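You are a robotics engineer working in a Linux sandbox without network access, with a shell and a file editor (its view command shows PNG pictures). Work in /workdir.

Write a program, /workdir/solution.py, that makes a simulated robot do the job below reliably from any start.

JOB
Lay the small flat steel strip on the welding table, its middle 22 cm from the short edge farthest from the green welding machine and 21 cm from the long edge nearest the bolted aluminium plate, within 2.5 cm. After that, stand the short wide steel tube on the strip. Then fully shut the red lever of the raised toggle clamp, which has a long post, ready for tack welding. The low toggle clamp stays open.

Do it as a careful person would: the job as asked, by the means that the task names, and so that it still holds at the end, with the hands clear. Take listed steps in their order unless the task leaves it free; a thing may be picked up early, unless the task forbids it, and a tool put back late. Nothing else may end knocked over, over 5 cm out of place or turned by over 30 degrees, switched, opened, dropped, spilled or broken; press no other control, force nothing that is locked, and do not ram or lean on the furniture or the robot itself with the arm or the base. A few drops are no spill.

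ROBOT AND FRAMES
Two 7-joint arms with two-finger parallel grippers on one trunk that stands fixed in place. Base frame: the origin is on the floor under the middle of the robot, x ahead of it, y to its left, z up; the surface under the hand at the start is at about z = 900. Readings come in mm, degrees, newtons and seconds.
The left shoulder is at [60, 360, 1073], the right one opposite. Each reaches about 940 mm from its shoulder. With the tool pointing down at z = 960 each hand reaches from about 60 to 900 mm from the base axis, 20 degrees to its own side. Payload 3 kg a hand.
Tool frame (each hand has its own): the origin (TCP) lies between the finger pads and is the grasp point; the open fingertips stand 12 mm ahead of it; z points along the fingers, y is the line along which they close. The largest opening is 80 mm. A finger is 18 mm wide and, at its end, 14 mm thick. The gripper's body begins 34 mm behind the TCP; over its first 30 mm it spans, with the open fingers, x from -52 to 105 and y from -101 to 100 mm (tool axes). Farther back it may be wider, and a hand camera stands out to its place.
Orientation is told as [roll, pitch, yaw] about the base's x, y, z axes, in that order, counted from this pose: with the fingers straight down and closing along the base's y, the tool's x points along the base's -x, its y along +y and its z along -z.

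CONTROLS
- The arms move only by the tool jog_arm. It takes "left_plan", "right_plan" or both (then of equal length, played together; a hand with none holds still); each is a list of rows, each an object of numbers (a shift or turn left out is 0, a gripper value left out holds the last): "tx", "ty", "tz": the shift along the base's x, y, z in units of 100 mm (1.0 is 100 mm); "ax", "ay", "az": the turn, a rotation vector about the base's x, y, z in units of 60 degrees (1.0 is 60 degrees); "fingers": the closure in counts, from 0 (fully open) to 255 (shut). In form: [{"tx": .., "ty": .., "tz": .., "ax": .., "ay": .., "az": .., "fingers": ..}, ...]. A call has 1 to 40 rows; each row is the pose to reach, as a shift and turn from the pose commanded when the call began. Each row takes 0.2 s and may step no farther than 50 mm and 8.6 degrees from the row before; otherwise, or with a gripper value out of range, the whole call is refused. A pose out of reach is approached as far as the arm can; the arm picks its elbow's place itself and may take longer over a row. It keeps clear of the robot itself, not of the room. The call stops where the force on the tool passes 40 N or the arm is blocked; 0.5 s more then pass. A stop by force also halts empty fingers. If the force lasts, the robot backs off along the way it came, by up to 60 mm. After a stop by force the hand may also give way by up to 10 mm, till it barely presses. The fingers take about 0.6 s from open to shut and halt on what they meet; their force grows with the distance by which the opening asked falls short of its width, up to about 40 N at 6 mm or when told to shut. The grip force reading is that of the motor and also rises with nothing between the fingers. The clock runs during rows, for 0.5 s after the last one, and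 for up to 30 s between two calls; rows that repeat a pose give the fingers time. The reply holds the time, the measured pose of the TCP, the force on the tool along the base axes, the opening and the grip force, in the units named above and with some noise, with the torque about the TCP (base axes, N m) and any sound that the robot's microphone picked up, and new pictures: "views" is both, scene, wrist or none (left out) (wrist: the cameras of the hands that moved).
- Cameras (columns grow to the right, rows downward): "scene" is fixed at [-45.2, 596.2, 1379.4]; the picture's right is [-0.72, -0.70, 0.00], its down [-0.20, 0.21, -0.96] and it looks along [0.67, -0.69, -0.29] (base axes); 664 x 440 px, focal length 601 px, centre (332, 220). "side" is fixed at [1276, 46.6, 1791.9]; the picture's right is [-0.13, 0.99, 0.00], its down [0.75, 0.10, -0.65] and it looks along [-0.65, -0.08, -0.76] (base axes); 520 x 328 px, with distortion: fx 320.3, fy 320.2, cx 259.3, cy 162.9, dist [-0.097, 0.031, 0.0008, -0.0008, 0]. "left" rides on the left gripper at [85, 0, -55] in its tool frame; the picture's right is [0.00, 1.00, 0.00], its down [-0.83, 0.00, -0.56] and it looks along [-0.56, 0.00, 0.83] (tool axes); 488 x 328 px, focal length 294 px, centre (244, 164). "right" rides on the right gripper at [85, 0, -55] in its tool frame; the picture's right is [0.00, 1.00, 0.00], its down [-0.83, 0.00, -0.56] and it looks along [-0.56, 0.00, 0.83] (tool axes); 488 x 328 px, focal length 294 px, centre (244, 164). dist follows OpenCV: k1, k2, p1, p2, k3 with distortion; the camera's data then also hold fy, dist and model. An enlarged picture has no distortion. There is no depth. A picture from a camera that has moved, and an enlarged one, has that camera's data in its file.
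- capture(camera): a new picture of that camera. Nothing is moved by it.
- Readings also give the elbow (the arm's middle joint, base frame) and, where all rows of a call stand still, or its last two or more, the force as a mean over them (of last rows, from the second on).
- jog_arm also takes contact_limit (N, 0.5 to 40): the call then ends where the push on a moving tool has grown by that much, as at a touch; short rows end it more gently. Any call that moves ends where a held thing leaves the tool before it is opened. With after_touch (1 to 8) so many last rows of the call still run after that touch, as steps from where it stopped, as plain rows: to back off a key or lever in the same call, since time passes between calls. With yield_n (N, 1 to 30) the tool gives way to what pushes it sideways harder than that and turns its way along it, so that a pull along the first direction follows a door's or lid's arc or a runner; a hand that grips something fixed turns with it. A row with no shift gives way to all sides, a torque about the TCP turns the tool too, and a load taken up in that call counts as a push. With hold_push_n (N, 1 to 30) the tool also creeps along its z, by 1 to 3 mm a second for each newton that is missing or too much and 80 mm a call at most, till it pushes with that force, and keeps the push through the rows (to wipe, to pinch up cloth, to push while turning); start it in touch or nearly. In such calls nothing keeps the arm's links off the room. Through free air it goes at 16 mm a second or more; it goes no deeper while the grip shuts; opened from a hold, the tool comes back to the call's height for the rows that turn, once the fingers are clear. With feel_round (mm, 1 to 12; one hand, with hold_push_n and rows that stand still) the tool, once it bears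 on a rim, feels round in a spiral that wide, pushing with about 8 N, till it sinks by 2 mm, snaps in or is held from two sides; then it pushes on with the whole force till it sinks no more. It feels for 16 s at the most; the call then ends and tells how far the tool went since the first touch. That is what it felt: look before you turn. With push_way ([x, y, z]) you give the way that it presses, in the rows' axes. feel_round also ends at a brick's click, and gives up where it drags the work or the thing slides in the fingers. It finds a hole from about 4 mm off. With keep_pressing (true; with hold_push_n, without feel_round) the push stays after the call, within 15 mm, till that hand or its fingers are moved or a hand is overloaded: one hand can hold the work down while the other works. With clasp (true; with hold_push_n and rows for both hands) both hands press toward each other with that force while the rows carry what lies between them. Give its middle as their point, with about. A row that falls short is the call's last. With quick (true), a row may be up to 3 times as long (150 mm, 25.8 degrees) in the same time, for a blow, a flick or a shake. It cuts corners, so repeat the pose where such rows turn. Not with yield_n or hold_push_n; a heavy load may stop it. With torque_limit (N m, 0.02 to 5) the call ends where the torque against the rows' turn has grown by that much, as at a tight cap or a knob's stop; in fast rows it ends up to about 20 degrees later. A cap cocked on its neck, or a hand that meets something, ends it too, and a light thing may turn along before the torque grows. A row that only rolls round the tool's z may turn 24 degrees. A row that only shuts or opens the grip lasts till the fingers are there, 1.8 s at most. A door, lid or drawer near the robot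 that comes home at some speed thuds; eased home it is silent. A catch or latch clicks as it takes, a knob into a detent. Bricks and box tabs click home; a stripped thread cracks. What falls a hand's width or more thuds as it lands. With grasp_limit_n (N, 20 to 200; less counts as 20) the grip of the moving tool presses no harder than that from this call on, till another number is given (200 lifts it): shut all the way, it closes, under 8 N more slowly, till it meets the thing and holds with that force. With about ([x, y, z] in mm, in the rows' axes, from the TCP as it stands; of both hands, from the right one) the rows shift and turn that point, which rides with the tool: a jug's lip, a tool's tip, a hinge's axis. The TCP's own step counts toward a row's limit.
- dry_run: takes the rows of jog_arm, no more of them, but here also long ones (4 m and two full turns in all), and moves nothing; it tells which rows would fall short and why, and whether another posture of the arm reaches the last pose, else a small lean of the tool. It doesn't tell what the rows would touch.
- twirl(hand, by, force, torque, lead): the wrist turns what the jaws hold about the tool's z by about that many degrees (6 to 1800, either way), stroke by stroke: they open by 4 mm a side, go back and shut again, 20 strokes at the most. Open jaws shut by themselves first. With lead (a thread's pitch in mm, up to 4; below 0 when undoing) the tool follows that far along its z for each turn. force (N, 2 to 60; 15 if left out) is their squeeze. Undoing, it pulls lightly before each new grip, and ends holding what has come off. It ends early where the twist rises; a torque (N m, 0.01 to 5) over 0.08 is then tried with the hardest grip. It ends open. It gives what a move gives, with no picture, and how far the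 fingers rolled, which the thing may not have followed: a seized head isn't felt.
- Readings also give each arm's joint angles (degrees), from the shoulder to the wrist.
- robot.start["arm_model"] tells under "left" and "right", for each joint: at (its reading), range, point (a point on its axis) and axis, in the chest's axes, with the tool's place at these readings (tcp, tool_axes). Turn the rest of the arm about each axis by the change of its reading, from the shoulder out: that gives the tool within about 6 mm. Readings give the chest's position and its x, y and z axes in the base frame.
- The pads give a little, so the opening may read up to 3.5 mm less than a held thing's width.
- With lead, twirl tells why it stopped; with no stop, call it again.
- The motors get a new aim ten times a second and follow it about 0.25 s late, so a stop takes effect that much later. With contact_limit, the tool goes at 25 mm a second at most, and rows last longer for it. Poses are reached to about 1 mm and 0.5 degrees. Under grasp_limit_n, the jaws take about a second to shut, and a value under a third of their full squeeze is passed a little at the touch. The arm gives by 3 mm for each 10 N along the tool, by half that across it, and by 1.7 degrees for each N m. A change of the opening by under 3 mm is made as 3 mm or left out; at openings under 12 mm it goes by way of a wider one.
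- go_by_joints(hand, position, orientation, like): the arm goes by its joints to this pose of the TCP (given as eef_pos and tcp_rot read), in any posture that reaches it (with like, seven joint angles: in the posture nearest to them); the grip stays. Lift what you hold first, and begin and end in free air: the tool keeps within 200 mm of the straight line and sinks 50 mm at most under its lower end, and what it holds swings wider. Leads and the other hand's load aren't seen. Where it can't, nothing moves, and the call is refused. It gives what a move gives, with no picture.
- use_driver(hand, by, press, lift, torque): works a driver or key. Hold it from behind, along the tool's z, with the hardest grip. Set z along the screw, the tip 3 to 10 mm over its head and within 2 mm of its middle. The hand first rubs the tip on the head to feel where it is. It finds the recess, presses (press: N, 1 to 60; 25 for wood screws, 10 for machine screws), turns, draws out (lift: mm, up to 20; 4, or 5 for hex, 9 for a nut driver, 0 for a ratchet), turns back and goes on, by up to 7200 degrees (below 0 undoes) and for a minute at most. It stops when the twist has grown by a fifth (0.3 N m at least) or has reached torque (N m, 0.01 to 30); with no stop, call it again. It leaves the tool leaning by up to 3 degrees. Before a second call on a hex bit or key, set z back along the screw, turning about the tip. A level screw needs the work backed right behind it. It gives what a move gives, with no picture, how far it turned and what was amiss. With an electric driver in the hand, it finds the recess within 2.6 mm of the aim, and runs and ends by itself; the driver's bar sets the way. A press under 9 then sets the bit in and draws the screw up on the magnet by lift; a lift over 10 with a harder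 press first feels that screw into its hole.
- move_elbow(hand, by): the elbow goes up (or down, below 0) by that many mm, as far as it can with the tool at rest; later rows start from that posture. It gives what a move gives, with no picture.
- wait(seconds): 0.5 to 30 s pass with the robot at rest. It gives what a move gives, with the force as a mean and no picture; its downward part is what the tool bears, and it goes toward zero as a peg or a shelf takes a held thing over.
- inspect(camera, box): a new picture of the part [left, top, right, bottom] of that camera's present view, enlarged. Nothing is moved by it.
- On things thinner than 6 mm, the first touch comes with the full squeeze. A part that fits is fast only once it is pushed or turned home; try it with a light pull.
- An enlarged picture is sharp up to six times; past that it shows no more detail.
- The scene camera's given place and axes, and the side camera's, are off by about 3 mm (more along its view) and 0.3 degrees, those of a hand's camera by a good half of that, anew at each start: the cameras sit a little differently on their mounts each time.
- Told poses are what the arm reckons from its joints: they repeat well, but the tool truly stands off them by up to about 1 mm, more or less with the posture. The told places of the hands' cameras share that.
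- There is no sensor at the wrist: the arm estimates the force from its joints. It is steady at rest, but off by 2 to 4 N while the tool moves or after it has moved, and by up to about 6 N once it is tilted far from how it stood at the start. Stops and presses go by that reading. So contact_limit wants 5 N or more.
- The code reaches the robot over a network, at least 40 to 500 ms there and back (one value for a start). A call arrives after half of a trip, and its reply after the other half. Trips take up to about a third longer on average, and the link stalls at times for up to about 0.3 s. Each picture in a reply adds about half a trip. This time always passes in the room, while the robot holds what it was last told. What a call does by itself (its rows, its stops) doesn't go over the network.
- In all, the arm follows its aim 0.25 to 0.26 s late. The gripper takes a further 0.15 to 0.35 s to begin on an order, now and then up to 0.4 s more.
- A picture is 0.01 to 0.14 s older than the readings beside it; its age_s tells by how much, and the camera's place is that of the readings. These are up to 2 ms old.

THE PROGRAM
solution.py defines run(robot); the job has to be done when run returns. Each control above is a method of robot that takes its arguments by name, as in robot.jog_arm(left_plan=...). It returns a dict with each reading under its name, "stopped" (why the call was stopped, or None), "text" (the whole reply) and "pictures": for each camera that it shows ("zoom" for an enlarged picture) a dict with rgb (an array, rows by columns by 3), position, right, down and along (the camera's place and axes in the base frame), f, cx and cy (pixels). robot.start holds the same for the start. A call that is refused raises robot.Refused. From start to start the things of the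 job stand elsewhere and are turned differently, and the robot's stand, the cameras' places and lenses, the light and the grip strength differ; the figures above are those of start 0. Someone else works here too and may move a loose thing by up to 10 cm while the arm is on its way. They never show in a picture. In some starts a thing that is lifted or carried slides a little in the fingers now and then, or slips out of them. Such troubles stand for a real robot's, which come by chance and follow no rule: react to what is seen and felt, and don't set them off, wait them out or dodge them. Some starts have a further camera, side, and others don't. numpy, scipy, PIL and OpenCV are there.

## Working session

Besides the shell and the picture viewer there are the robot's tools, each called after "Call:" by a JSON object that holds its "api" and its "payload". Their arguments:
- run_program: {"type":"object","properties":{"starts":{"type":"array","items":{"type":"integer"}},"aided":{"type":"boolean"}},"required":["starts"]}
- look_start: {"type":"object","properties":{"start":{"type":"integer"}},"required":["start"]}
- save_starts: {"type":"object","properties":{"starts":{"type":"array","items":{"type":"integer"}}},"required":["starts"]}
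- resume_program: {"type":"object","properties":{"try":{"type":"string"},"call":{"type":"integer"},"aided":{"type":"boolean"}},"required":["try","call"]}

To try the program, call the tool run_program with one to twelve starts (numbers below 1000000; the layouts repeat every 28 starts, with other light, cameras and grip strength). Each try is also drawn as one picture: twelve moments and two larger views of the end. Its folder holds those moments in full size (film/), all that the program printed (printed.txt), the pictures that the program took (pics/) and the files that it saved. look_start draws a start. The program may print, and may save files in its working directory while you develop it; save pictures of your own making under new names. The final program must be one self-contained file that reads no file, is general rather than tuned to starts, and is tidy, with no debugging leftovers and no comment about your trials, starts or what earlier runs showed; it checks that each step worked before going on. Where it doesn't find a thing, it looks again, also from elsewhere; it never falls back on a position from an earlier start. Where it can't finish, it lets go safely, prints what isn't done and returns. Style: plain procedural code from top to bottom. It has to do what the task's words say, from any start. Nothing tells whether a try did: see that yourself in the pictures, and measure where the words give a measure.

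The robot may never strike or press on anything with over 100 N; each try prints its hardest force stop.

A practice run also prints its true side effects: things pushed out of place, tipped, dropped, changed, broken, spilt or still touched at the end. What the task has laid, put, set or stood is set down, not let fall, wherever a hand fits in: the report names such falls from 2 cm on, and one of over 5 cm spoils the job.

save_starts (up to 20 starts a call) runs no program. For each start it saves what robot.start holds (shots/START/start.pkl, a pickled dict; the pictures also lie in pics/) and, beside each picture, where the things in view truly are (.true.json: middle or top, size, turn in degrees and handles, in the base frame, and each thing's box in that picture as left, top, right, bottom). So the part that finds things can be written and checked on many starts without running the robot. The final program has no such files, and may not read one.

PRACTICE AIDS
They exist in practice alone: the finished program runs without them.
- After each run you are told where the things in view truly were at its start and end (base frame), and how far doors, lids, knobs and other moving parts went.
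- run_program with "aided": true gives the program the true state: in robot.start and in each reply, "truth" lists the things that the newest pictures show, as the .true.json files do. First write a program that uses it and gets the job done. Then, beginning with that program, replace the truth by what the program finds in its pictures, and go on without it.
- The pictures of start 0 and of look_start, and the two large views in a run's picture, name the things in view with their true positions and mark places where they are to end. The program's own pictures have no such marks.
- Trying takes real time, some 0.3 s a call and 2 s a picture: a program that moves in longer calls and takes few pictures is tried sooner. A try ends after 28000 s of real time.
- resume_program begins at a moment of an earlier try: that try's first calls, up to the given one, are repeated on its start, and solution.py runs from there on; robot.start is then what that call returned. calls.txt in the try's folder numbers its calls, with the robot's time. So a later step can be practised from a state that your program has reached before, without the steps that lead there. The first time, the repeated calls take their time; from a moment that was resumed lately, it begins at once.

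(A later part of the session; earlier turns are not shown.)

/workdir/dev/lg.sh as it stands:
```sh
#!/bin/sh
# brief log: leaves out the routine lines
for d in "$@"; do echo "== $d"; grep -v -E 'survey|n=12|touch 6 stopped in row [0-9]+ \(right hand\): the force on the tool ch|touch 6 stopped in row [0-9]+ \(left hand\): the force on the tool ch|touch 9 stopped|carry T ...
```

Call:
{"api": "run_program", "payload": {"starts": [14007,24397,34793,45182,55573,65964,76329,86716,97117,107506,117888,128280]}}

```text
start 14007: the program ran to its end; ended at 355 s after 124 calls; force stops 0; side effects: none; picture: runs/020_start14007/film.png
truly, at the start (base frame, mm): steel coupon middle [587.0, -90.0, 903.0], turned -180.0 degrees; welding table rear corner top [650.0, -110.0, 900.0], turned 90.0 degrees; tube offcut middle [907.0, 13.0, 915.0], turned 61.0 degrees; raised bench clamp lever middle [556.0, 106.0, 1080.0], turned to 0.7 degrees (shut 118.0, open 0.0); raised bench clamp pad middle [628.0, -34.0, 1074.0], turned to -0.0 degrees (shut -25.0, open 35.0); raised bench clamp arm middle [588.0, 44.0, 1049.0], turned to 0.5 degrees (shut 0.0, open 43.0); low bench clamp lever middle [661.0, 100.0, 1033.0], turned to 0.3 degrees (shut 104.0, open 0.0); raised bench clamp middle [538.0, 141.0, 935.0], turned 117.0 degrees; black pointer cone middle [497.0, -214.0, 928.0], turned 90.0 degrees; low bench clamp pad middle [741.0, -51.0, 988.0], turned to -0.0 degrees (shut -25.0, open 35.0); low bench clamp middle [639.0, 140.0, 911.0], turned 118.0 degrees; low bench clamp arm middle [698.0, 30.0, 986.0], turned to 0.1 degrees (shut 0.0, open 28.0); long stop pin middle [613.0, 189.0, 873.0], turned -90.0 degrees
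truly, at the end (base frame, mm): steel coupon middle [646.0, -50.0, 903.0], turned 171.0 degrees; welding table rear corner top [650.0, -110.0, 900.0], turned 90.0 degrees; tube offcut middle [647.0, -48.0, 921.0], turned 172.0 degrees; raised bench clamp lever middle [536.0, 144.0, 1012.0], turned to 118.2 degrees (shut 118.0, open 0.0)
truly, parts that move: raised bench clamp lever turns from 118 (shut) to 0 (open) degrees: 0.7 at the start, 0.7 to 118.2 on the way, 118.2 at the end; raised bench clamp pad turns from -25 (shut) to 35 (open) degrees: -0 at the start, -0 to -0 on the way, 0 at the end; raised bench clamp arm turns from 0 (shut) to 43 (open) degrees: 0.5 at the start, 0.5 to 42.4 on the way, 42.3 at the end; low bench clamp lever turns from 104 (shut) to 0 (open) degrees: 0.3 at the start, 0.3 to 0.3 on the way, 0.3 at the end; low bench clamp pad turns from -25 (shut) to 35 (open) degrees: -0 at the start, -0 to -0 on the way, -0 at the end; low bench clamp arm turns from 0 (shut) to 28 (open) degrees: 0.1 at the start, 0.1 to 0.1 on the way, 0.1 at the end; emergency stop button slides from 0 (shut) to 5 (open) mm: 0 at the start, 0 to 0 on the way, 0 at the end; torch trigger turns from 0 (shut) to 9 (open) degrees: -0 at the start, -0 to -0 on the way, -0 at the end
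cpu 275 [355]

start 24397: the program ran to its end; ended at 280 s after 106 calls; force stops 0; side effects: none; picture: runs/020_start24397/film.png
truly, at the start (base frame, mm): steel coupon middle [648.0, -111.0, 903.0], turned 180.0 degrees; welding table rear corner top [650.0, -60.0, 900.0], turned 90.0 degrees; tube offcut middle [854.0, -27.0, 915.0], turned -168.0 degrees; raised bench clamp lever middle [556.0, 156.0, 1080.0], turned to 0.7 degrees (shut 118.0, open 0.0); raised bench clamp pad middle [628.0, 16.0, 1074.0], turned to -0.0 degrees (shut -25.0, open 35.0); raised bench clamp arm middle [588.0, 94.0, 1049.0], turned to 0.5 degrees (shut 0.0, open 43.0); raised bench clamp middle [538.0, 191.0, 935.0], turned 117.0 degrees; low bench clamp lever middle [661.0, 150.0, 1033.0], turned to 0.3 degrees (shut 104.0, open 0.0); low bench clamp middle [639.0, 190.0, 911.0], turned 118.0 degrees; black pointer cone middle [497.0, -267.0, 928.0], turned 90.0 degrees; low bench clamp pad middle [741.0, -1.0, 988.0], turned to -0.0 degrees (shut -25.0, open 35.0); long stop pin middle [613.0, 239.0, 873.0], turned -90.0 degrees; low bench clamp arm middle [698.0, 80.0, 986.0], turned to 0.1 degrees (shut 0.0, open 28.0)
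truly, at the end (base frame, mm): steel coupon middle [646.0, -1.0, 903.0], turned 177.0 degrees; welding table rear corner top [650.0, -60.0, 900.0], turned 90.0 degrees; tube offcut middle [646.0, -3.0, 921.0], turned -138.0 degrees; raised bench clamp lever middle [536.0, 194.0, 1012.0], turned to 118.2 degrees (shut 118.0, open 0.0); black pointer cone middle [497.0, -267.0, 928.0], turned 90.0 degrees
truly, parts that move: raised bench clamp lever turns from 118 (shut) to 0 (open) degrees: 0.7 at the start, 0.7 to 118.2 on the way, 118.2 at the end; raised bench clamp pad turns from -25 (shut) to 35 (open) degrees: -0 at the start, -0 to -0 on the way, 0 at the end; raised bench clamp arm turns from 0 (shut) to 43 (open) degrees: 0.5 at the start, 0.5 to 42.4 on the way, 42.3 at the end; low bench clamp lever turns from 104 (shut) to 0 (open) degrees: 0.3 at the start, 0.3 to 0.3 on the way, 0.3 at the end; low bench clamp pad turns from -25 (shut) to 35 (open) degrees: -0 at the start, -0 to -0 on the way, -0 at the end; low bench clamp arm turns from 0 (shut) to 28 (open) degrees: 0.1 at the start, 0.1 to 0.1 on the way, 0.1 at the end; emergency stop button slides from 0 (shut) to 5 (open) mm: 0 at the start, 0 to 0 on the way, 0 at the end; torch trigger turns from 0 (shut) to 9 (open) degrees: -0 at the start, -0 to -0 on the way, -0 at the end
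cpu 92 [280]

start 34793: the program ran to its end; ended at 222 s after 93 calls; force stops 0; side effects: none; picture: runs/020_start34793/film.png
truly, at the start (base frame, mm): steel coupon middle [702.0, -128.0, 903.0], turned -180.0 degrees; welding table rear corner top [650.0, -160.0, 900.0], turned 90.0 degrees; tube offcut middle [814.0, 20.0, 915.0], turned -96.0 degrees; raised bench clamp lever middle [556.0, 57.0, 1080.0], turned to 0.7 degrees (shut 118.0, open 0.0); raised bench clamp pad middle [628.0, -84.0, 1074.0], turned to -0.0 degrees (shut -25.0, open 35.0); raised bench clamp arm middle [588.0, -6.0, 1049.0], turned to 0.5 degrees (shut 0.0, open 43.0); low bench clamp lever middle [661.0, 50.0, 1033.0], turned to 0.3 degrees (shut 104.0, open 0.0); raised bench clamp middle [538.0, 91.0, 935.0], turned 117.0 degrees; low bench clamp pad middle [741.0, -101.0, 988.0], turned to -0.0 degrees (shut -25.0, open 35.0); low bench clamp arm middle [698.0, -20.0, 986.0], turned to 0.1 degrees (shut 0.0, open 28.0); low bench clamp middle [639.0, 90.0, 911.0], turned 118.0 degrees; black pointer cone middle [497.0, -265.0, 928.0], turned 90.0 degrees; long stop pin middle [613.0, 139.0, 873.0], turned -90.0 degrees
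truly, at the end (base frame, mm): steel coupon middle [647.0, -101.0, 903.0], turned 173.0 degrees; welding table rear corner top [650.0, -160.0, 900.0], turned 90.0 degrees; tube offcut middle [647.0, -101.0, 921.0], turned -111.0 degrees; raised bench clamp lever middle [536.0, 94.0, 1012.0], turned to 118.2 degrees (shut 118.0, open 0.0); black pointer cone middle [497.0, -265.0, 928.0], turned 90.0 degrees
truly, parts that move: raised bench clamp lever turns from 118 (shut) to 0 (open) degrees: 0.7 at the start, 0.7 to 118.2 on the way, 118.2 at the end; raised bench clamp pad turns from -25 (shut) to 35 (open) degrees: -0 at the start, -0 to -0 on the way, 0 at the end; raised bench clamp arm turns from 0 (shut) to 43 (open) degrees: 0.5 at the start, 0.5 to 42.4 on the way, 42.3 at the end; low bench clamp lever turns from 104 (shut) to 0 (open) degrees: 0.3 at the start, 0.3 to 0.3 on the way, 0.3 at the end; low bench clamp pad turns from -25 (shut) to 35 (open) degrees: -0 at the start, -0 to -0 on the way, -0 at the end; low bench clamp arm turns from 0 (shut) to 28 (open) degrees: 0.1 at the start, 0.1 to 0.1 on the way, 0.1 at the end; emergency stop button slides from 0 (shut) to 5 (open) mm: 0 at the start, 0 to 0 on the way, 0 at the end; torch trigger turns from 0 (shut) to 9 (open) degrees: -0 at the start, -0 to -0 on the way, -0 at the end
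cpu 80 [222]

start 45182: the program ran to its end; ended at 261 s after 116 calls; force stops 0; side effects: none; picture: runs/020_start45182/film.png
truly, at the start (base frame, mm): steel coupon middle [426.0, -151.0, 903.0], turned -180.0 degrees; welding table rear corner top [550.0, -210.0, 900.0], turned 90.0 degrees; tube offcut middle [865.0, -57.0, 915.0], turned 116.0 degrees; raised bench clamp lever middle [456.0, 6.0, 1080.0], turned to 0.7 degrees (shut 118.0, open 0.0); raised bench clamp pad middle [528.0, -134.0, 1074.0], turned to -0.0 degrees (shut -25.0, open 35.0); raised bench clamp arm middle [488.0, -56.0, 1049.0], turned to 0.5 degrees (shut 0.0, open 43.0); low bench clamp lever middle [561.0, 0.0, 1033.0], turned to 0.3 degrees (shut 104.0, open 0.0); raised bench clamp middle [438.0, 41.0, 935.0], turned 117.0 degrees; low bench clamp arm middle [598.0, -70.0, 986.0], turned to 0.1 degrees (shut 0.0, open 28.0); low bench clamp pad middle [641.0, -151.0, 988.0], turned to -0.0 degrees (shut -25.0, open 35.0); low bench clamp middle [539.0, 40.0, 911.0], turned 118.0 degrees; black pointer cone middle [397.0, -315.0, 928.0], turned 90.0 degrees; long stop pin middle [513.0, 89.0, 873.0], turned -90.0 degrees; long stop pin middle [615.0, 89.0, 873.0], turned -90.0 degrees
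truly, at the end (base frame, mm): steel coupon middle [546.0, -151.0, 903.0], turned 172.0 degrees; welding table rear corner top [550.0, -210.0, 900.0], turned 90.0 degrees; tube offcut middle [545.0, -152.0, 921.0], turned -171.0 degrees; raised bench clamp lever middle [436.0, 44.0, 1012.0], turned to 118.2 degrees (shut 118.0, open 0.0); black pointer cone middle [397.0, -315.0, 928.0], turned 90.0 degrees
truly, parts that move: raised bench clamp lever turns from 118 (shut) to 0 (open) degrees: 0.7 at the start, 0.7 to 118.2 on the way, 118.2 at the end; raised bench clamp pad turns from -25 (shut) to 35 (open) degrees: -0 at the start, -0 to -0 on the way, 0 at the end; raised bench clamp arm turns from 0 (shut) to 43 (open) degrees: 0.5 at the start, 0.5 to 42.4 on the way, 42.3 at the end; low bench clamp lever turns from 104 (shut) to 0 (open) degrees: 0.3 at the start, 0.3 to 0.3 on the way, 0.3 at the end; low bench clamp arm turns from 0 (shut) to 28 (open) degrees: 0.1 at the start, 0.1 to 0.1 on the way, 0.1 at the end; low bench clamp pad turns from -25 (shut) to 35 (open) degrees: -0 at the start, -0 to -0 on the way, -0 at the end; emergency stop button slides from 0 (shut) to 5 (open) mm: 0 at the start, 0 to 0 on the way, 0 at the end; torch trigger turns from 0 (shut) to 9 (open) degrees: -0 at the start, -0 to -0 on the way, -0 at the end
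cpu 105 [261]

start 55573: the program ran to its end; ended at 182 s after 79 calls; force stops 0; side effects: none; picture: runs/020_start55573/film.png
truly, at the start (base frame, mm): steel coupon middle [809.0, -137.0, 903.0], turned -180.0 degrees; welding table rear corner top [700.0, -160.0, 900.0], turned 90.0 degrees; tube offcut middle [933.0, -131.0, 915.0], turned 78.0 degrees; raised bench clamp lever middle [606.0, 57.0, 1080.0], turned to 0.7 degrees (shut 118.0, open 0.0); raised bench clamp arm middle [638.0, -6.0, 1049.0], turned to 0.5 degrees (shut 0.0, open 43.0); low bench clamp lever middle [711.0, 50.0, 1033.0], turned to 0.3 degrees (shut 104.0, open 0.0); raised bench clamp middle [588.0, 91.0, 935.0], turned 117.0 degrees; raised bench clamp pad middle [678.0, -84.0, 1074.0], turned to -0.0 degrees (shut -25.0, open 35.0); low bench clamp middle [689.0, 90.0, 911.0], turned 118.0 degrees; low bench clamp arm middle [748.0, -20.0, 986.0], turned to 0.1 degrees (shut 0.0, open 28.0); long stop pin middle [663.0, 139.0, 873.0], turned -90.0 degrees; long stop pin middle [765.0, 140.0, 873.0], turned -90.0 degrees; black pointer cone middle [547.0, -268.0, 928.0], turned 90.0 degrees; low bench clamp pad middle [791.0, -101.0, 988.0], turned to -0.0 degrees (shut -25.0, open 35.0)
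truly, at the end (base frame, mm): steel coupon middle [697.0, -100.0, 903.0], turned 174.0 degrees; welding table rear corner top [700.0, -160.0, 900.0], turned 90.0 degrees; tube offcut middle [697.0, -100.0, 921.0], turned 102.0 degrees; raised bench clamp lever middle [586.0, 94.0, 1012.0], turned to 118.2 degrees (shut 118.0, open 0.0)
truly, parts that move: raised bench clamp lever turns from 118 (shut) to 0 (open) degrees: 0.7 at the start, 0.7 to 118.2 on the way, 118.2 at the end; raised bench clamp arm turns from 0 (shut) to 43 (open) degrees: 0.5 at the start, 0.5 to 42.4 on the way, 42.3 at the end; low bench clamp lever turns from 104 (shut) to 0 (open) degrees: 0.3 at the start, 0.3 to 0.3 on the way, 0.3 at the end; raised bench clamp pad turns from -25 (shut) to 35 (open) degrees: -0 at the start, -0 to -0 on the way, 0 at the end; low bench clamp arm turns from 0 (shut) to 28 (open) degrees: 0.1 at the start, 0.1 to 0.1 on the way, 0.1 at the end; low bench clamp pad turns from -25 (shut) to 35 (open) degrees: -0 at the start, -0 to -0 on the way, -0 at the end; torch trigger turns from 0 (shut) to 9 (open) degrees: -0 at the start, -0 to -0 on the way, -0 at the end; pliers handle turns from 0 (shut) to 24 (open) degrees: 0.1 at the start, 0.1 to 0.1 on the way, 0.1 at the end
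cpu 53 [182]

start 65964: the program ran to its end; ended at 223 s after 95 calls; force stops 0; side effects: none; picture: runs/020_start65964/film.png
truly, at the start (base frame, mm): steel coupon middle [456.0, -193.0, 903.0], turned 180.0 degrees; welding table rear corner top [500.0, -160.0, 900.0], turned 90.0 degrees; tube offcut middle [790.0, 42.0, 915.0], turned 7.0 degrees; raised bench clamp lever middle [406.0, 56.0, 1080.0], turned to 0.7 degrees (shut 118.0, open 0.0); raised bench clamp pad middle [478.0, -84.0, 1074.0], turned to -0.0 degrees (shut -25.0, open 35.0); low bench clamp pad middle [591.0, -101.0, 988.0], turned to -0.0 degrees (shut -25.0, open 35.0); raised bench clamp arm middle [438.0, -6.0, 1049.0], turned to 0.5 degrees (shut 0.0, open 43.0); low bench clamp arm middle [548.0, -20.0, 986.0], turned to 0.1 degrees (shut 0.0, open 28.0); low bench clamp lever middle [511.0, 50.0, 1033.0], turned to 0.3 degrees (shut 104.0, open 0.0); pendant power switch middle [838.0, -186.0, 964.0], turned to 12.0 degrees (shut -12.0, open 12.0); black pointer cone middle [347.0, -288.0, 928.0], turned 90.0 degrees; emergency stop button middle [838.0, -71.0, 979.0], slid to 0.0 (shut 0.0, open 5.0); low bench clamp middle [489.0, 90.0, 911.0], turned 118.0 degrees; raised bench clamp middle [388.0, 91.0, 935.0], turned 117.0 degrees; long stop pin middle [565.0, 139.0, 873.0], turned -90.0 degrees; voltage trim knob middle [878.0, -186.0, 971.0], turned to -0.0 degrees (shut -90.0, open 90.0)
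truly, at the end (base frame, mm): steel coupon middle [497.0, -101.0, 903.0], turned 174.0 degrees; welding table rear corner top [500.0, -160.0, 900.0], turned 90.0 degrees; tube offcut middle [497.0, -101.0, 921.0], turned 106.0 degrees; raised bench clamp lever middle [386.0, 94.0, 1012.0], turned to 118.2 degrees (shut 118.0, open 0.0); black pointer cone middle [347.0, -288.0, 928.0], turned 90.0 degrees
truly, parts that move: raised bench clamp lever turns from 118 (shut) to 0 (open) degrees: 0.7 at the start, 0.7 to 118.2 on the way, 118.2 at the end; raised bench clamp pad turns from -25 (shut) to 35 (open) degrees: -0 at the start, -0 to -0 on the way, 0 at the end; low bench clamp pad turns from -25 (shut) to 35 (open) degrees: -0 at the start, -0 to -0 on the way, -0 at the end; raised bench clamp arm turns from 0 (shut) to 43 (open) degrees: 0.5 at the start, 0.5 to 42.4 on the way, 42.3 at the end; low bench clamp arm turns from 0 (shut) to 28 (open) degrees: 0.1 at the start, 0.1 to 0.1 on the way, 0.1 at the end; low bench clamp lever turns from 104 (shut) to 0 (open) degrees: 0.3 at the start, 0.3 to 0.3 on the way, 0.3 at the end; pendant power switch turns from -12 (shut) to 12 (open) degrees: 12 at the start, 12 to 12 on the way, 12 at the end; emergency stop button slides from 0 (shut) to 5 (open) mm: 0 at the start, 0 to 0 on the way, 0 at the end
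cpu 63 [223]

start 76329: the program ran to its end; ended at 234 s after 99 calls; force stops 0; side effects: none; picture: runs/020_start76329/film.png
truly, at the start (base frame, mm): steel coupon middle [558.0, -35.0, 903.0], turned -180.0 degrees; welding table rear corner top [650.0, -110.0, 900.0], turned 90.0 degrees; tube offcut middle [979.0, -229.0, 915.0], turned -59.0 degrees; raised bench clamp lever middle [556.0, 106.0, 1080.0], turned to 0.7 degrees (shut 118.0, open 0.0); low bench clamp lever middle [661.0, 100.0, 1033.0], turned to 0.3 degrees (shut 104.0, open 0.0); raised bench clamp pad middle [628.0, -34.0, 1074.0], turned to -0.0 degrees (shut -25.0, open 35.0); raised bench clamp arm middle [588.0, 44.0, 1049.0], turned to 0.5 degrees (shut 0.0, open 43.0); raised bench clamp middle [538.0, 141.0, 935.0], turned 117.0 degrees; low bench clamp middle [639.0, 140.0, 911.0], turned 118.0 degrees; low bench clamp arm middle [698.0, 30.0, 986.0], turned to 0.1 degrees (shut 0.0, open 28.0); long stop pin middle [613.0, 189.0, 873.0], turned -90.0 degrees; long stop pin middle [715.0, 189.0, 873.0], turned -90.0 degrees; low bench clamp pad middle [741.0, -51.0, 988.0], turned to -0.0 degrees (shut -25.0, open 35.0)
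truly, at the end (base frame, mm): steel coupon middle [647.0, -50.0, 903.0], turned 170.0 degrees; welding table rear corner top [650.0, -110.0, 900.0], turned 90.0 degrees; tube offcut middle [647.0, -52.0, 921.0], turned -14.0 degrees; raised bench clamp lever middle [536.0, 144.0, 1012.0], turned to 118.2 degrees (shut 118.0, open 0.0); black pointer cone middle [497.0, -337.0, 928.0], turned 90.0 degrees
truly, parts that move: raised bench clamp lever turns from 118 (shut) to 0 (open) degrees: 0.7 at the start, 0.7 to 118.2 on the way, 118.2 at the end; low bench clamp lever turns from 104 (shut) to 0 (open) degrees: 0.3 at the start, 0.3 to 0.3 on the way, 0.3 at the end; raised bench clamp pad turns from -25 (shut) to 35 (open) degrees: -0 at the start, -0 to -0 on the way, 0 at the end; raised bench clamp arm turns from 0 (shut) to 43 (open) degrees: 0.5 at the start, 0.5 to 42.4 on the way, 42.3 at the end; low bench clamp arm turns from 0 (shut) to 28 (open) degrees: 0.1 at the start, 0.1 to 0.1 on the way, 0.1 at the end; low bench clamp pad turns from -25 (shut) to 35 (open) degrees: -0 at the start, -0 to -0 on the way, -0 at the end; emergency stop button slides from 0 (shut) to 5 (open) mm: 0 at the start, 0 to 0 on the way, 0 at the end; torch trigger turns from 0 (shut) to 9 (open) degrees: -0 at the start, -0 to -0 on the way, -0 at the end
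cpu 59 [234]

start 86716: the program ran to its end; ended at 159 s after 75 calls; force stops 0; side effects: none; picture: runs/020_start86716/film.png
truly, at the start (base frame, mm): steel coupon middle [604.0, -51.0, 903.0], turned -180.0 degrees; welding table rear corner top [650.0, -60.0, 900.0], turned 90.0 degrees; tube offcut middle [960.0, -194.0, 915.0], turned -149.0 degrees; raised bench clamp lever middle [556.0, 156.0, 1080.0], turned to 0.7 degrees (shut 118.0, open 0.0); raised bench clamp arm middle [588.0, 94.0, 1049.0], turned to 0.5 degrees (shut 0.0, open 43.0); raised bench clamp pad middle [628.0, 16.0, 1074.0], turned to -0.0 degrees (shut -25.0, open 35.0); low bench clamp lever middle [661.0, 150.0, 1033.0], turned to 0.3 degrees (shut 104.0, open 0.0); raised bench clamp middle [538.0, 191.0, 935.0], turned 117.0 degrees; black pointer cone middle [497.0, -153.0, 928.0], turned 90.0 degrees; low bench clamp arm middle [698.0, 80.0, 986.0], turned to 0.1 degrees (shut 0.0, open 28.0); low bench clamp middle [639.0, 190.0, 911.0], turned 118.0 degrees; low bench clamp pad middle [741.0, -1.0, 988.0], turned to -0.0 degrees (shut -25.0, open 35.0); long stop pin middle [613.0, 239.0, 873.0], turned -90.0 degrees
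truly, at the end (base frame, mm): steel coupon middle [648.0, -1.0, 903.0], turned 170.0 degrees; welding table rear corner top [650.0, -60.0, 900.0], turned 90.0 degrees; tube offcut middle [648.0, 1.0, 921.0], turned -85.0 degrees; raised bench clamp lever middle [536.0, 194.0, 1012.0], turned to 118.2 degrees (shut 118.0, open 0.0)
truly, parts that move: raised bench clamp lever turns from 118 (shut) to 0 (open) degrees: 0.7 at the start, 0.7 to 118.2 on the way, 118.2 at the end; raised bench clamp arm turns from 0 (shut) to 43 (open) degrees: 0.5 at the start, 0.5 to 42.4 on the way, 42.3 at the end; raised bench clamp pad turns from -25 (shut) to 35 (open) degrees: -0 at the start, -0 to -0 on the way, 0 at the end; low bench clamp lever turns from 104 (shut) to 0 (open) degrees: 0.3 at the start, 0.3 to 0.3 on the way, 0.3 at the end; low bench clamp arm turns from 0 (shut) to 28 (open) degrees: 0.1 at the start, 0.1 to 0.1 on the way, 0.1 at the end; low bench clamp pad turns from -25 (shut) to 35 (open) degrees: -0 at the start, -0 to -0 on the way, -0 at the end; emergency stop button slides from 0 (shut) to 5 (open) mm: 0 at the start, 0 to 0 on the way, 0 at the end; torch trigger turns from 0 (shut) to 9 (open) degrees: -0 at the start, -0 to -0 on the way, -0 at the end
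cpu 34 [159]

start 97117: the program ran to its end; ended at 158 s after 77 calls; force stops 0; side effects: none; picture: runs/020_start97117/film.png
truly, at the start (base frame, mm): steel coupon middle [594.0, -38.0, 903.0], turned -180.0 degrees; welding table rear corner top [650.0, -60.0, 900.0], turned 90.0 degrees; tube offcut middle [826.0, -33.0, 915.0], turned 32.0 degrees; raised bench clamp lever middle [556.0, 157.0, 1080.0], turned to 0.7 degrees (shut 118.0, open 0.0); raised bench clamp arm middle [588.0, 94.0, 1049.0], turned to 0.5 degrees (shut 0.0, open 43.0); low bench clamp lever middle [661.0, 150.0, 1033.0], turned to 0.3 degrees (shut 104.0, open 0.0); raised bench clamp pad middle [628.0, 16.0, 1074.0], turned to -0.0 degrees (shut -25.0, open 35.0); raised bench clamp middle [538.0, 191.0, 935.0], turned 117.0 degrees; low bench clamp middle [639.0, 190.0, 911.0], turned 118.0 degrees; low bench clamp arm middle [698.0, 80.0, 986.0], turned to 0.1 degrees (shut 0.0, open 28.0); low bench clamp pad middle [741.0, -1.0, 988.0], turned to -0.0 degrees (shut -25.0, open 35.0); black pointer cone middle [474.0, -272.0, 928.0], turned 90.0 degrees; long stop pin middle [613.0, 239.0, 873.0], turned -90.0 degrees
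truly, at the end (base frame, mm): steel coupon middle [647.0, 0.0, 903.0], turned 173.0 degrees; welding table rear corner top [650.0, -60.0, 900.0], turned 90.0 degrees; tube offcut middle [648.0, 0.0, 921.0], turned 21.0 degrees; raised bench clamp lever middle [536.0, 194.0, 1012.0], turned to 118.2 degrees (shut 118.0, open 0.0); black pointer cone middle [474.0, -272.0, 928.0], turned 90.0 degrees
truly, parts that move: raised bench clamp lever turns from 118 (shut) to 0 (open) degrees: 0.7 at the start, 0.7 to 118.2 on the way, 118.2 at the end; raised bench clamp arm turns from 0 (shut) to 43 (open) degrees: 0.5 at the start, 0.5 to 42.4 on the way, 42.3 at the end; low bench clamp lever turns from 104 (shut) to 0 (open) degrees: 0.3 at the start, 0.3 to 0.3 on the way, 0.3 at the end; raised bench clamp pad turns from -25 (shut) to 35 (open) degrees: -0 at the start, -0 to -0 on the way, 0 at the end; low bench clamp arm turns from 0 (shut) to 28 (open) degrees: 0.1 at the start, 0.1 to 0.1 on the way, 0.1 at the end; low bench clamp pad turns from -25 (shut) to 35 (open) degrees: -0 at the start, -0 to -0 on the way, -0 at the end; emergency stop button slides from 0 (shut) to 5 (open) mm: 0 at the start, 0 to 0 on the way, 0 at the end; torch trigger turns from 0 (shut) to 9 (open) degrees: -0 at the start, -0 to -0 on the way, -0 at the end
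cpu 33 [158]

start 107506: the program ran to its end; ended at 165 s after 77 calls; force stops 0; side effects: none; picture: runs/020_start107506/film.png
truly, at the start (base frame, mm): steel coupon middle [747.0, -127.0, 903.0], turned -180.0 degrees; welding table rear corner top [600.0, -160.0, 900.0], turned 90.0 degrees; tube offcut middle [786.0, -248.0, 915.0], turned 60.0 degrees; raised bench clamp lever middle [506.0, 57.0, 1080.0], turned to 0.7 degrees (shut 118.0, open 0.0); raised bench clamp pad middle [578.0, -84.0, 1074.0], turned to -0.0 degrees (shut -25.0, open 35.0); low bench clamp lever middle [611.0, 50.0, 1033.0], turned to 0.3 degrees (shut 104.0, open 0.0); raised bench clamp arm middle [538.0, -6.0, 1049.0], turned to 0.5 degrees (shut 0.0, open 43.0); black pointer cone middle [447.0, -250.0, 928.0], turned 90.0 degrees; raised bench clamp middle [488.0, 91.0, 935.0], turned 117.0 degrees; low bench clamp arm middle [648.0, -20.0, 986.0], turned to 0.1 degrees (shut 0.0, open 28.0); low bench clamp pad middle [691.0, -101.0, 988.0], turned to -0.0 degrees (shut -25.0, open 35.0); low bench clamp middle [589.0, 90.0, 911.0], turned 118.0 degrees; long stop pin middle [563.0, 139.0, 873.0], turned -90.0 degrees; long stop pin middle [665.0, 139.0, 873.0], turned -90.0 degrees
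truly, at the end (base frame, mm): steel coupon middle [597.0, -100.0, 903.0], turned 175.0 degrees; welding table rear corner top [600.0, -160.0, 900.0], turned 90.0 degrees; tube offcut middle [598.0, -97.0, 921.0], turned 96.0 degrees; raised bench clamp lever middle [486.0, 94.0, 1012.0], turned to 118.2 degrees (shut 118.0, open 0.0); black pointer cone middle [447.0, -250.0, 928.0], turned 90.0 degrees
truly, parts that move: raised bench clamp lever turns from 118 (shut) to 0 (open) degrees: 0.7 at the start, 0.7 to 118.2 on the way, 118.2 at the end; raised bench clamp pad turns from -25 (shut) to 35 (open) degrees: -0 at the start, -0 to -0 on the way, 0 at the end; low bench clamp lever turns from 104 (shut) to 0 (open) degrees: 0.3 at the start, 0.3 to 0.3 on the way, 0.3 at the end; raised bench clamp arm turns from 0 (shut) to 43 (open) degrees: 0.5 at the start, 0.5 to 42.4 on the way, 42.3 at the end; low bench clamp arm turns from 0 (shut) to 28 (open) degrees: 0.1 at the start, 0.1 to 0.1 on the way, 0.1 at the end; low bench clamp pad turns from -25 (shut) to 35 (open) degrees: -0 at the start, -0 to -0 on the way, -0 at the end; emergency stop button slides from 0 (shut) to 5 (open) mm: 0 at the start, 0 to 0 on the way, 0 at the end; torch trigger turns from 0 (shut) to 9 (open) degrees: -0 at the start, -0 to -0 on the way, -0 at the end
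cpu 39 [165]

start 117888: the program ran to its end; ended at 192 s after 79 calls; force stops 0; side effects: none; picture: runs/020_start117888/film.png
truly, at the start (base frame, mm): steel coupon middle [574.0, 22.0, 903.0], turned 180.0 degrees; welding table rear corner top [650.0, -60.0, 900.0], turned 90.0 degrees; tube offcut middle [859.0, -225.0, 915.0], turned -108.0 degrees; raised bench clamp lever middle [556.0, 156.0, 1080.0], turned to 0.7 degrees (shut 118.0, open 0.0); raised bench clamp pad middle [628.0, 16.0, 1074.0], turned to -0.0 degrees (shut -25.0, open 35.0); low bench clamp lever middle [661.0, 150.0, 1033.0], turned to 0.3 degrees (shut 104.0, open 0.0); raised bench clamp arm middle [588.0, 94.0, 1049.0], turned to 0.5 degrees (shut 0.0, open 43.0); raised bench clamp middle [538.0, 191.0, 935.0], turned 117.0 degrees; low bench clamp middle [639.0, 190.0, 911.0], turned 118.0 degrees; long stop pin middle [613.0, 239.0, 873.0], turned -90.0 degrees; black pointer cone middle [470.0, -277.0, 928.0], turned 90.0 degrees; low bench clamp pad middle [741.0, -1.0, 988.0], turned to -0.0 degrees (shut -25.0, open 35.0); low bench clamp arm middle [698.0, 80.0, 986.0], turned to 0.1 degrees (shut 0.0, open 28.0); long stop pin middle [715.0, 239.0, 873.0], turned -90.0 degrees
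truly, at the end (base frame, mm): steel coupon middle [646.0, -1.0, 903.0], turned 170.0 degrees; welding table rear corner top [650.0, -60.0, 900.0], turned 90.0 degrees; tube offcut middle [645.0, -1.0, 921.0], turned -118.0 degrees; raised bench clamp lever middle [536.0, 194.0, 1012.0], turned to 118.2 degrees (shut 118.0, open 0.0); black pointer cone middle [470.0, -277.0, 928.0], turned 90.0 degrees
truly, parts that move: raised bench clamp lever turns from 118 (shut) to 0 (open) degrees: 0.7 at the start, 0.7 to 118.2 on the way, 118.2 at the end; raised bench clamp pad turns from -25 (shut) to 35 (open) degrees: -0 at the start, -0 to -0 on the way, 0 at the end; low bench clamp lever turns from 104 (shut) to 0 (open) degrees: 0.3 at the start, 0.3 to 0.3 on the way, 0.3 at the end; raised bench clamp arm turns from 0 (shut) to 43 (open) degrees: 0.5 at the start, 0.5 to 42.4 on the way, 42.3 at the end; low bench clamp pad turns from -25 (shut) to 35 (open) degrees: -0 at the start, -0 to -0 on the way, -0 at the end; low bench clamp arm turns from 0 (shut) to 28 (open) degrees: 0.1 at the start, 0.1 to 0.1 on the way, 0.1 at the end; emergency stop button slides from 0 (shut) to 5 (open) mm: 0 at the start, 0 to 0 on the way, 0 at the end; torch trigger turns from 0 (shut) to 9 (open) degrees: -0 at the start, -0 to -0 on the way, -0 at the end
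cpu 33 [192]

start 128280: the program ran to its end; ended at 182 s after 77 calls; force stops 0; side effects: none; picture: runs/020_start128280/film.png
truly, at the start (base frame, mm): steel coupon middle [521.0, -201.0, 903.0], turned -180.0 degrees; welding table rear corner top [600.0, -110.0, 900.0], turned 90.0 degrees; tube offcut middle [909.0, -223.0, 915.0], turned -125.0 degrees; raised bench clamp lever middle [506.0, 107.0, 1080.0], turned to 0.7 degrees (shut 118.0, open 0.0); raised bench clamp pad middle [578.0, -34.0, 1074.0], turned to -0.0 degrees (shut -25.0, open 35.0); raised bench clamp arm middle [538.0, 44.0, 1049.0], turned to 0.5 degrees (shut 0.0, open 43.0); low bench clamp lever middle [611.0, 100.0, 1033.0], turned to 0.3 degrees (shut 104.0, open 0.0); raised bench clamp middle [488.0, 141.0, 935.0], turned 117.0 degrees; black pointer cone middle [423.0, -327.0, 928.0], turned 90.0 degrees; low bench clamp pad middle [691.0, -51.0, 988.0], turned to -0.0 degrees (shut -25.0, open 35.0)
truly, at the end (base frame, mm): steel coupon middle [596.0, -51.0, 903.0], turned 177.0 degrees; welding table rear corner top [600.0, -110.0, 900.0], turned 90.0 degrees; tube offcut middle [595.0, -50.0, 921.0], turned -86.0 degrees; raised bench clamp lever middle [486.0, 144.0, 1012.0], turned to 118.2 degrees (shut 118.0, open 0.0); black pointer cone middle [423.0, -327.0, 928.0], turned 90.0 degrees
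truly, parts that move: raised bench clamp lever turns from 118 (shut) to 0 (open) degrees: 0.7 at the start, 0.7 to 118.2 on the way, 118.2 at the end; raised bench clamp pad turns from -25 (shut) to 35 (open) degrees: -0 at the start, -0 to -0 on the way, 0 at the end; raised bench clamp arm turns from 0 (shut) to 43 (open) degrees: 0.5 at the start, 0.5 to 42.4 on the way, 42.3 at the end; low bench clamp lever turns from 104 (shut) to 0 (open) degrees: 0.3 at the start, 0.3 to 0.3 on the way, 0.3 at the end; low bench clamp pad turns from -25 (shut) to 35 (open) degrees: -0 at the start, -0 to -0 on the way, -0 at the end; low bench clamp arm turns from 0 (shut) to 28 (open) degrees: 0.1 at the start, 0.1 to 0.1 on the way, 0.1 at the end; emergency stop button slides from 0 (shut) to 5 (open) mm: 0 at the start, 0 to 0 on the way, 0 at the end; torch trigger turns from 0 (shut) to 9 (open) degrees: -0 at the start, -0 to -0 on the way, -0 at the end
cpu 38 [181]
```

```bash
cd /workdir/runs; ../dev/lg.sh 020_* | cut -c1-190; cat 020_*/printed.txt | sort | uniq -c | sort -rn | head -20
```

```text
== 020_start107506
== 020_start117888
== 020_start128280
== 020_start14007
[78] choose_transfer left goal=80,0 cost 122 clr [10. 18. 34. 32. 21. 11. 23.] short 0.0 [116. -63.   5.  31.  61.  65.  67.  24.  -9.  31.  80.]
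[143] choose_transfer left goal=150,0 cost 67 clr [21. 38. 53.  8. 24. 27. 28.] short 0.1 [-75.  30.   2.  28.  61.  32.  78.  56.  38. -86. -29.]
[196] choose_transfer left goal=150,150 cost 69 clr [23. 28. 39. 33. 33. 23. 33.] short 0.1 [-77.  32.   3.  27.  65.  64.  53.  12.  70. -34. -22.]
== 020_start24397
[81] choose_transfer right goal=150,0 cost 28 clr [15. 18. 26. 36. 45. 49. 48.] short 0.0 [218. -18.  -1.  25.  62.  75.  52.  16. -40. 112. -21.]
[81] plan_travel clr [52. 59. 18.] short 0.0
[118] spot tube n=1 None
[130] spot tube n=2 [852.8 -27.2 899.4] yaw 0.0 score 0.72
[130] choose_transfer right goal=150,0 cost 27 clr [16. 18. 23. 33. 44. 44. 34.] short 0.0 [216. -17.  -0.  24.  61.  75.  53.  13. -31.  95. -15.]
[130] plan_travel clr [228.  64.  19.] short 0.2
[167] spot tube n=1 None
[189] spot tube n=1 None
[199] spot tube n=2 [ 821.6 -149.8  899.4] yaw 0.0 score 0.76
== 020_start34793
[83] choose_transfer right goal=150,0 cost 39 clr [11. 17. 21. 36. 50. 42. 48.] short 0.0 [ 79.  21.  -1.  26.  61.  73.  59.  36. -91. 128. -62.]
== 020_start45182
[69] move right to [ 500.8 -204.2  925.    98.8   13.5] err [-0.4 -0.7  0.1 -0.1  0.1] F [-0.3, 1.1, -2.0] gap 39.5 touch None stopped in row 5 (right hand): the held thing left the tool;
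[69] carry False gap 39.5 at [ 500.4 -204.9  925.1   98.7   13.6]
[80] spot strip n=2 [ 460.3 -159.7  899.3] yaw 97.1 score 0.96
[117] choose_transfer right goal=150,0 cost 62 clr [ 6. 13. 22. 38. 53. 45. 48.] short 0.0 [169. -24.   6.  29.  58.  61.  48.  58.  14.  94. -37.]
== 020_start55573
[86] choose_transfer right goal=5,0 cost 31 clr [10. 11. 17. 25. 25. 19. 27.] short 0.1 [46. 37.  4. 26. 65. 67. 43. 11. 22.  0. -1.]
[86] plan_travel clr [56. 60. 19.] short 0.0
== 020_start65964
[79] choose_transfer right goal=150,0 cost 26 clr [29. 34. 40. 34. 46. 42. 46.] short 0.0 [-97. -19.   0.  23.  63.  67.  51.  39.  47.  19. -13.]
== 020_start76329
[90] choose_transfer right goal=150,0 cost 23 clr [24. 27. 34. 34. 34. 24. 36.] short 0.3 [201. -47.   3.  25.  62.  75.  67.  10.  13.  74.  -2.]
== 020_start86716
== 020_start97117
      1 cpu 92 [280]
      1 cpu 80 [222]
      1 cpu 63 [223]
      1 cpu 59 [234]
      1 cpu 53 [182]
      1 cpu 39 [165]
      1 cpu 38 [181]
      1 cpu 34 [159]
      1 cpu 33 [192]
      1 cpu 33 [158]
      1 cpu 275 [355]
      1 cpu 105 [261]
```

View /workdir/runs/020_start14007/film.png

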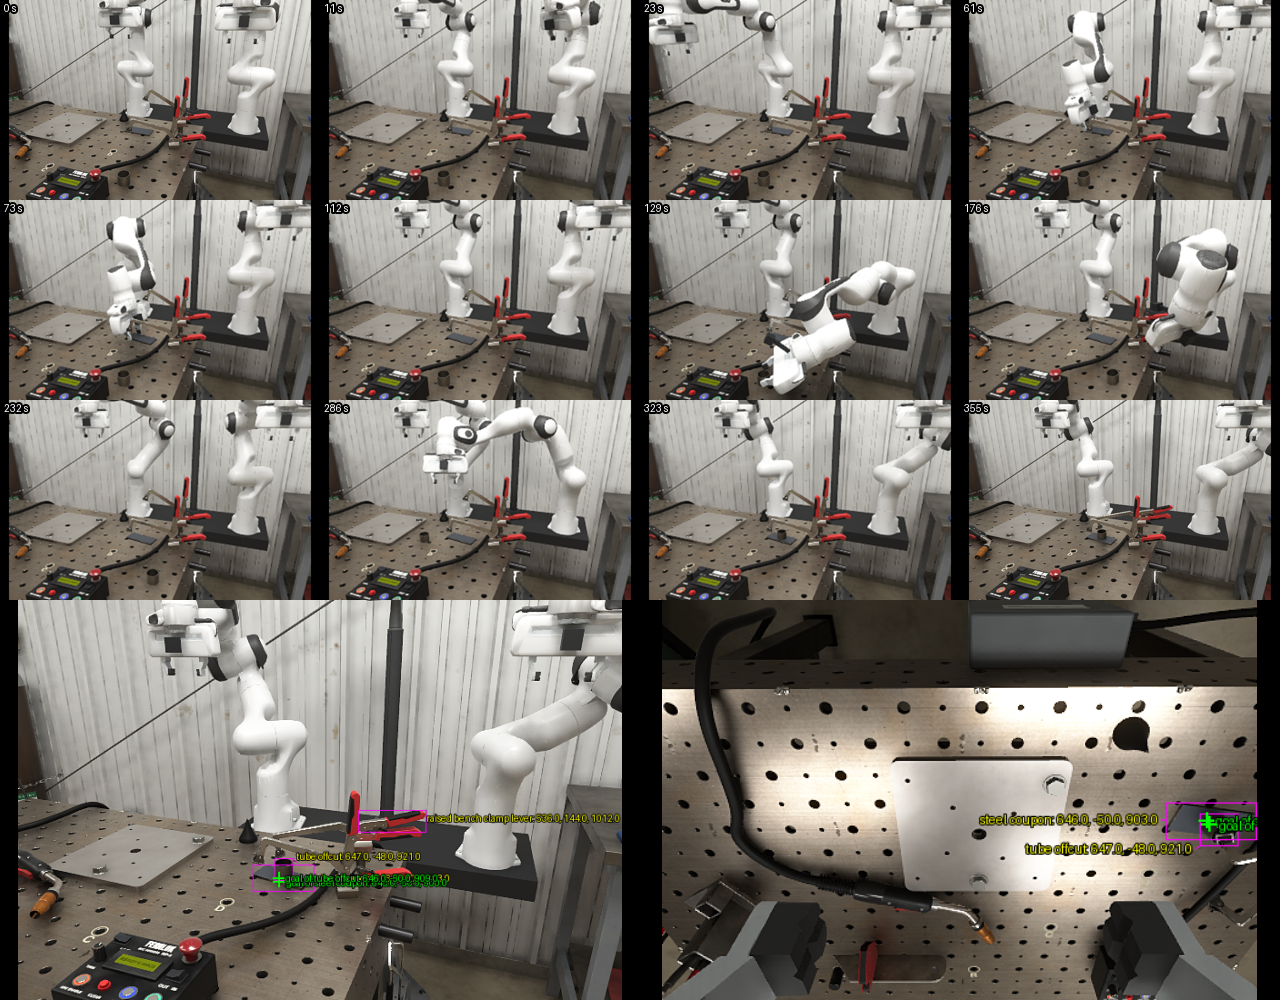

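```bash
cd /workdir; cat runs/020_start24397/log.txt | cut -c1-200; cat dev/v3.py; cat runs/020_start45182/log.txt | cut -c1-200 | sed -n 4,22p
```

```text
[39] spot strip n=12 [ 647.8 -110.9  899.4] yaw 91.0 score 0.81
[39] spot tube n=12 [853.8 -26.2 899.4] yaw 0.0 score 0.84
[39] survey corner [435.7 219.6 899.4] goal [645.8  -0.3 899.4] clamps [(([563. , 141.4, 973.9]), 116.3, 20.2, 0.3), (([665. , 142.4, 926.5]), 118.0, 11.6, 0.44)]
[39] choose_transfer right goal=5,0 cost 16 clr [21. 29. 35. 50. 24. 25. 32.] short 0.0 [91. 10. 45.  0. 72. 60. 50. 15. -5. -0. -0.]
[58] spot strip n=1 [ 647.9 -110.3  899.4] yaw 91.2 score 0.94
[66] move right to [ 648.8 -155.4  905.9   91.2   10.4] err [ 0.5  0.4  8.1 -0.2 -0.4] F [-0.6, 0.0, 0.6] gap 72.2 touch 6 stopped in row 14 (right hand): the force on the tool change
[68] grasp True gap 49.6 at [ 649.3 -155.1  915.2   91.    10.1] clr [21. 29. 35. 50. 24. 25. 32.]
[75] move right to [643.2 -45.2 907.2  86.7  10.4] err [ 0.4 -0.6  8.   0.5  0.2] F [0.9, 0.6, -1.9] gap 49.6 touch 6 stopped in row 8 (right hand): the force on the tool changed
[75] carry True gap 49.6 at [643.6 -45.8 915.2  87.1  10.6]
[81] spot strip n=1 [646.4  -1.  899.4] yaw 88.2 score 0.92
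[81] choose_transfer right goal=150,0 cost 28 clr [15. 18. 26. 36. 45. 49. 48.] short 0.0 [218. -18.  -1.  25.  62.  75.  52.  16. -40. 112. -21.]
[81] plan_travel clr [52. 59. 18.] short 0.0
[118] spot tube n=1 None
[130] spot tube n=2 [852.8 -27.2 899.4] yaw 0.0 score 0.72
[130] choose_transfer right goal=150,0 cost 27 clr [16. 18. 23. 33. 44. 44. 34.] short 0.0 [216. -17.  -0.  24.  61.  75.  53.  13. -31.  95. -15.]
[130] plan_travel clr [228.  64.  19.] short 0.2
[167] spot tube n=1 None
[176] grasp True gap 35.0 at [853.3 -26.9 923.7 215.9 -17. ] clr [16. 18. 24. 32. 48. 46. 47.]
[184] move right to [ 821.6 -150.9  915.7  191.7  -17.1] err [ 0.2  0.1  6.9 -0.3 -0.1] F [0.2, 0.6, 1.6] gap 35.0 touch 6 stopped in row 9 (right hand): the force on the tool changed
[184] carry True gap 35.0 at [ 821.8 -150.8  922.6  191.4  -17.2]
[189] spot tube n=1 None
[199] spot tube n=2 [ 821.6 -149.8  899.4] yaw 0.0 score 0.76
[199] choose_transfer right goal=5,0 cost 12 clr [22. 28. 34. 34. 22. 25. 29.] short 0.0 [20. 31.  2. 24. 61. 63. 39. 12. 53. -1. -1.]
[220] spot tube n=1 [ 823.6 -149.8  899.4] yaw 0.0 score 0.90
[229] grasp True gap 36.6 at [ 821.1 -150.4  922.7   19.6   30.7] clr [22. 29. 34. 34. 20. 24. 29.]
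[238] move right to [645.4  -3.4 920.7  72.4  30.7] err [ 0.2 -0.   8.3  0.1 -0.1] F [0.2, -0.3, 0.9] gap 36.6 touch 6 stopped in row 8 (right hand): the force on the tool changed
[238] carry True gap 36.6 at [645.6  -3.4 929.   72.5  30.6]
[243] spot strip n=1 [646.6  -0.3 899.4] yaw 88.6 score 0.55
[243] spot tube n=1 [646.3  -0.4 905.4] yaw 0.0 score 0.85
[266] move left to [ 517.8  232.8 1027.9  -63.7    0. ] err [ 0.4  0.3  9.9 -0.2  0.1] F [-0.5, -0.6, 1.3] gap 0.0 touch 9 stopped in row 8 (left hand): the force on the tool changed 
[271] push_lever True
[276] lever_stands False
[276] spot strip n=2 [645.6   0.2 899.4] yaw 87.8 score 0.56
[276] spot tube n=2 [646.3  -1.9 905.4] yaw 0.0 score 0.49
from common import *
import sys
D=pickle.load(open(f'/workdir/runs/{sys.argv[1]}/log.pkl','rb'))
a,b=int(sys.argv[2]),int(sys.argv[3]) if len(sys.argv)>3 else None
ims=[]
for k,p in list(enumerate(D['pics']))[a:b]:
    im=p['rgb'].copy(); cv2.putText(im,'%d t%.0f'%(k,p['time']),(5,20),0,.7,(0,255,0),2); ims.append(im)
save('a.png',tile(ims,min(3,len(ims))))
[35] choose_transfer right goal=5,0 cost 18 clr [18. 22. 33. 41. 21. 23. 29.] short 0.0 [91. 14. 36.  0. 72. 58. 51. 17. -7.  0. -1.]
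[57] spot strip n=1 [ 425.9 -149.9  899.3] yaw 91.2 score 0.96
[64] move right to [ 426.5 -185.5  906.1   91.2   13.5] err [-0.   0.   8.  -0.2 -0.1] F [-1.4, -0.3, 0.2] gap 72.0 touch 6 stopped in row 13 (right hand): the force on the tool change
[67] grasp True gap 49.6 at [ 426.5 -185.3  915.    91.1   13.5] clr [18. 22. 34. 39. 21. 23. 29.]
[69] move right to [ 500.8 -204.2  925.    98.8   13.5] err [-0.4 -0.7  0.1 -0.1  0.1] F [-0.3, 1.1, -2.0] gap 39.5 touch None stopped in row 5 (right hand): the held thing left the tool;
[69] carry False gap 39.5 at [ 500.4 -204.9  925.1   98.7   13.6]
[80] spot strip n=2 [ 460.3 -159.7  899.3] yaw 97.1 score 0.96
[80] choose_transfer right goal=5,0 cost 12 clr [41. 45. 46. 51. 25. 28. 33.] short 0.0 [ 97.  16.  35.   0.  72.  60.  51.  10. -15.   0.  -0.]
[96] spot strip n=1 [ 460.5 -159.1  899.3] yaw 97.2 score 0.96
[103] move right to [ 464.8 -194.6  906.3   97.2   16.1] err [-0.2  0.5  8.2  0.2  0. ] F [0.7, 0.3, -0.9] gap 72.6 touch 6 stopped in row 13 (right hand): the force on the tool change
[106] grasp True gap 49.6 at [ 465.  -194.2  915.5   97.3   16.1] clr [41. 45. 45. 47. 25. 28. 33.]
[112] move right to [ 540.9 -185.3  907.5   82.6   16.1] err [ 0.2  0.   8.  -0.4  0.2] F [-1.4, 0.6, -2.6] gap 49.6 touch 6 stopped in row 8 (right hand): the force on the tool changed
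[112] carry True gap 49.6 at [ 541.1 -185.3  915.5   82.2   16.3]
[117] spot strip n=1 [ 546.3 -150.9  899.3] yaw 82.7 score 0.93
[117] choose_transfer right goal=150,0 cost 62 clr [ 6. 13. 22. 38. 53. 45. 48.] short 0.0 [169. -24.   6.  29.  58.  61.  48.  58.  14.  94. -37.]
[155] spot tube n=1 [866.5 -56.  899.3] yaw 0.0 score 0.97
[164] grasp True gap 36.9 at [862.1 -55.7 930.7 168.4 -24.2] clr [ 2. 12. 24. 37. 51. 49. 46.]
[175] move right to [ 717.  -306.1  922.7  184.6  -24.1] err [-0.2  0.6  8.   0.2 -0.1] F [-3.5, 1.9, 1.0] gap 36.9 touch 6 stopped in row 8 (right hand): the force on the tool changed
[175] carry True gap 36.9 at [ 716.8 -305.5  930.7  184.8  -24.2]
```

```bash
cd /workdir/dev; python v3.py 020_start24397 13 22
```

```text
(no output)
```

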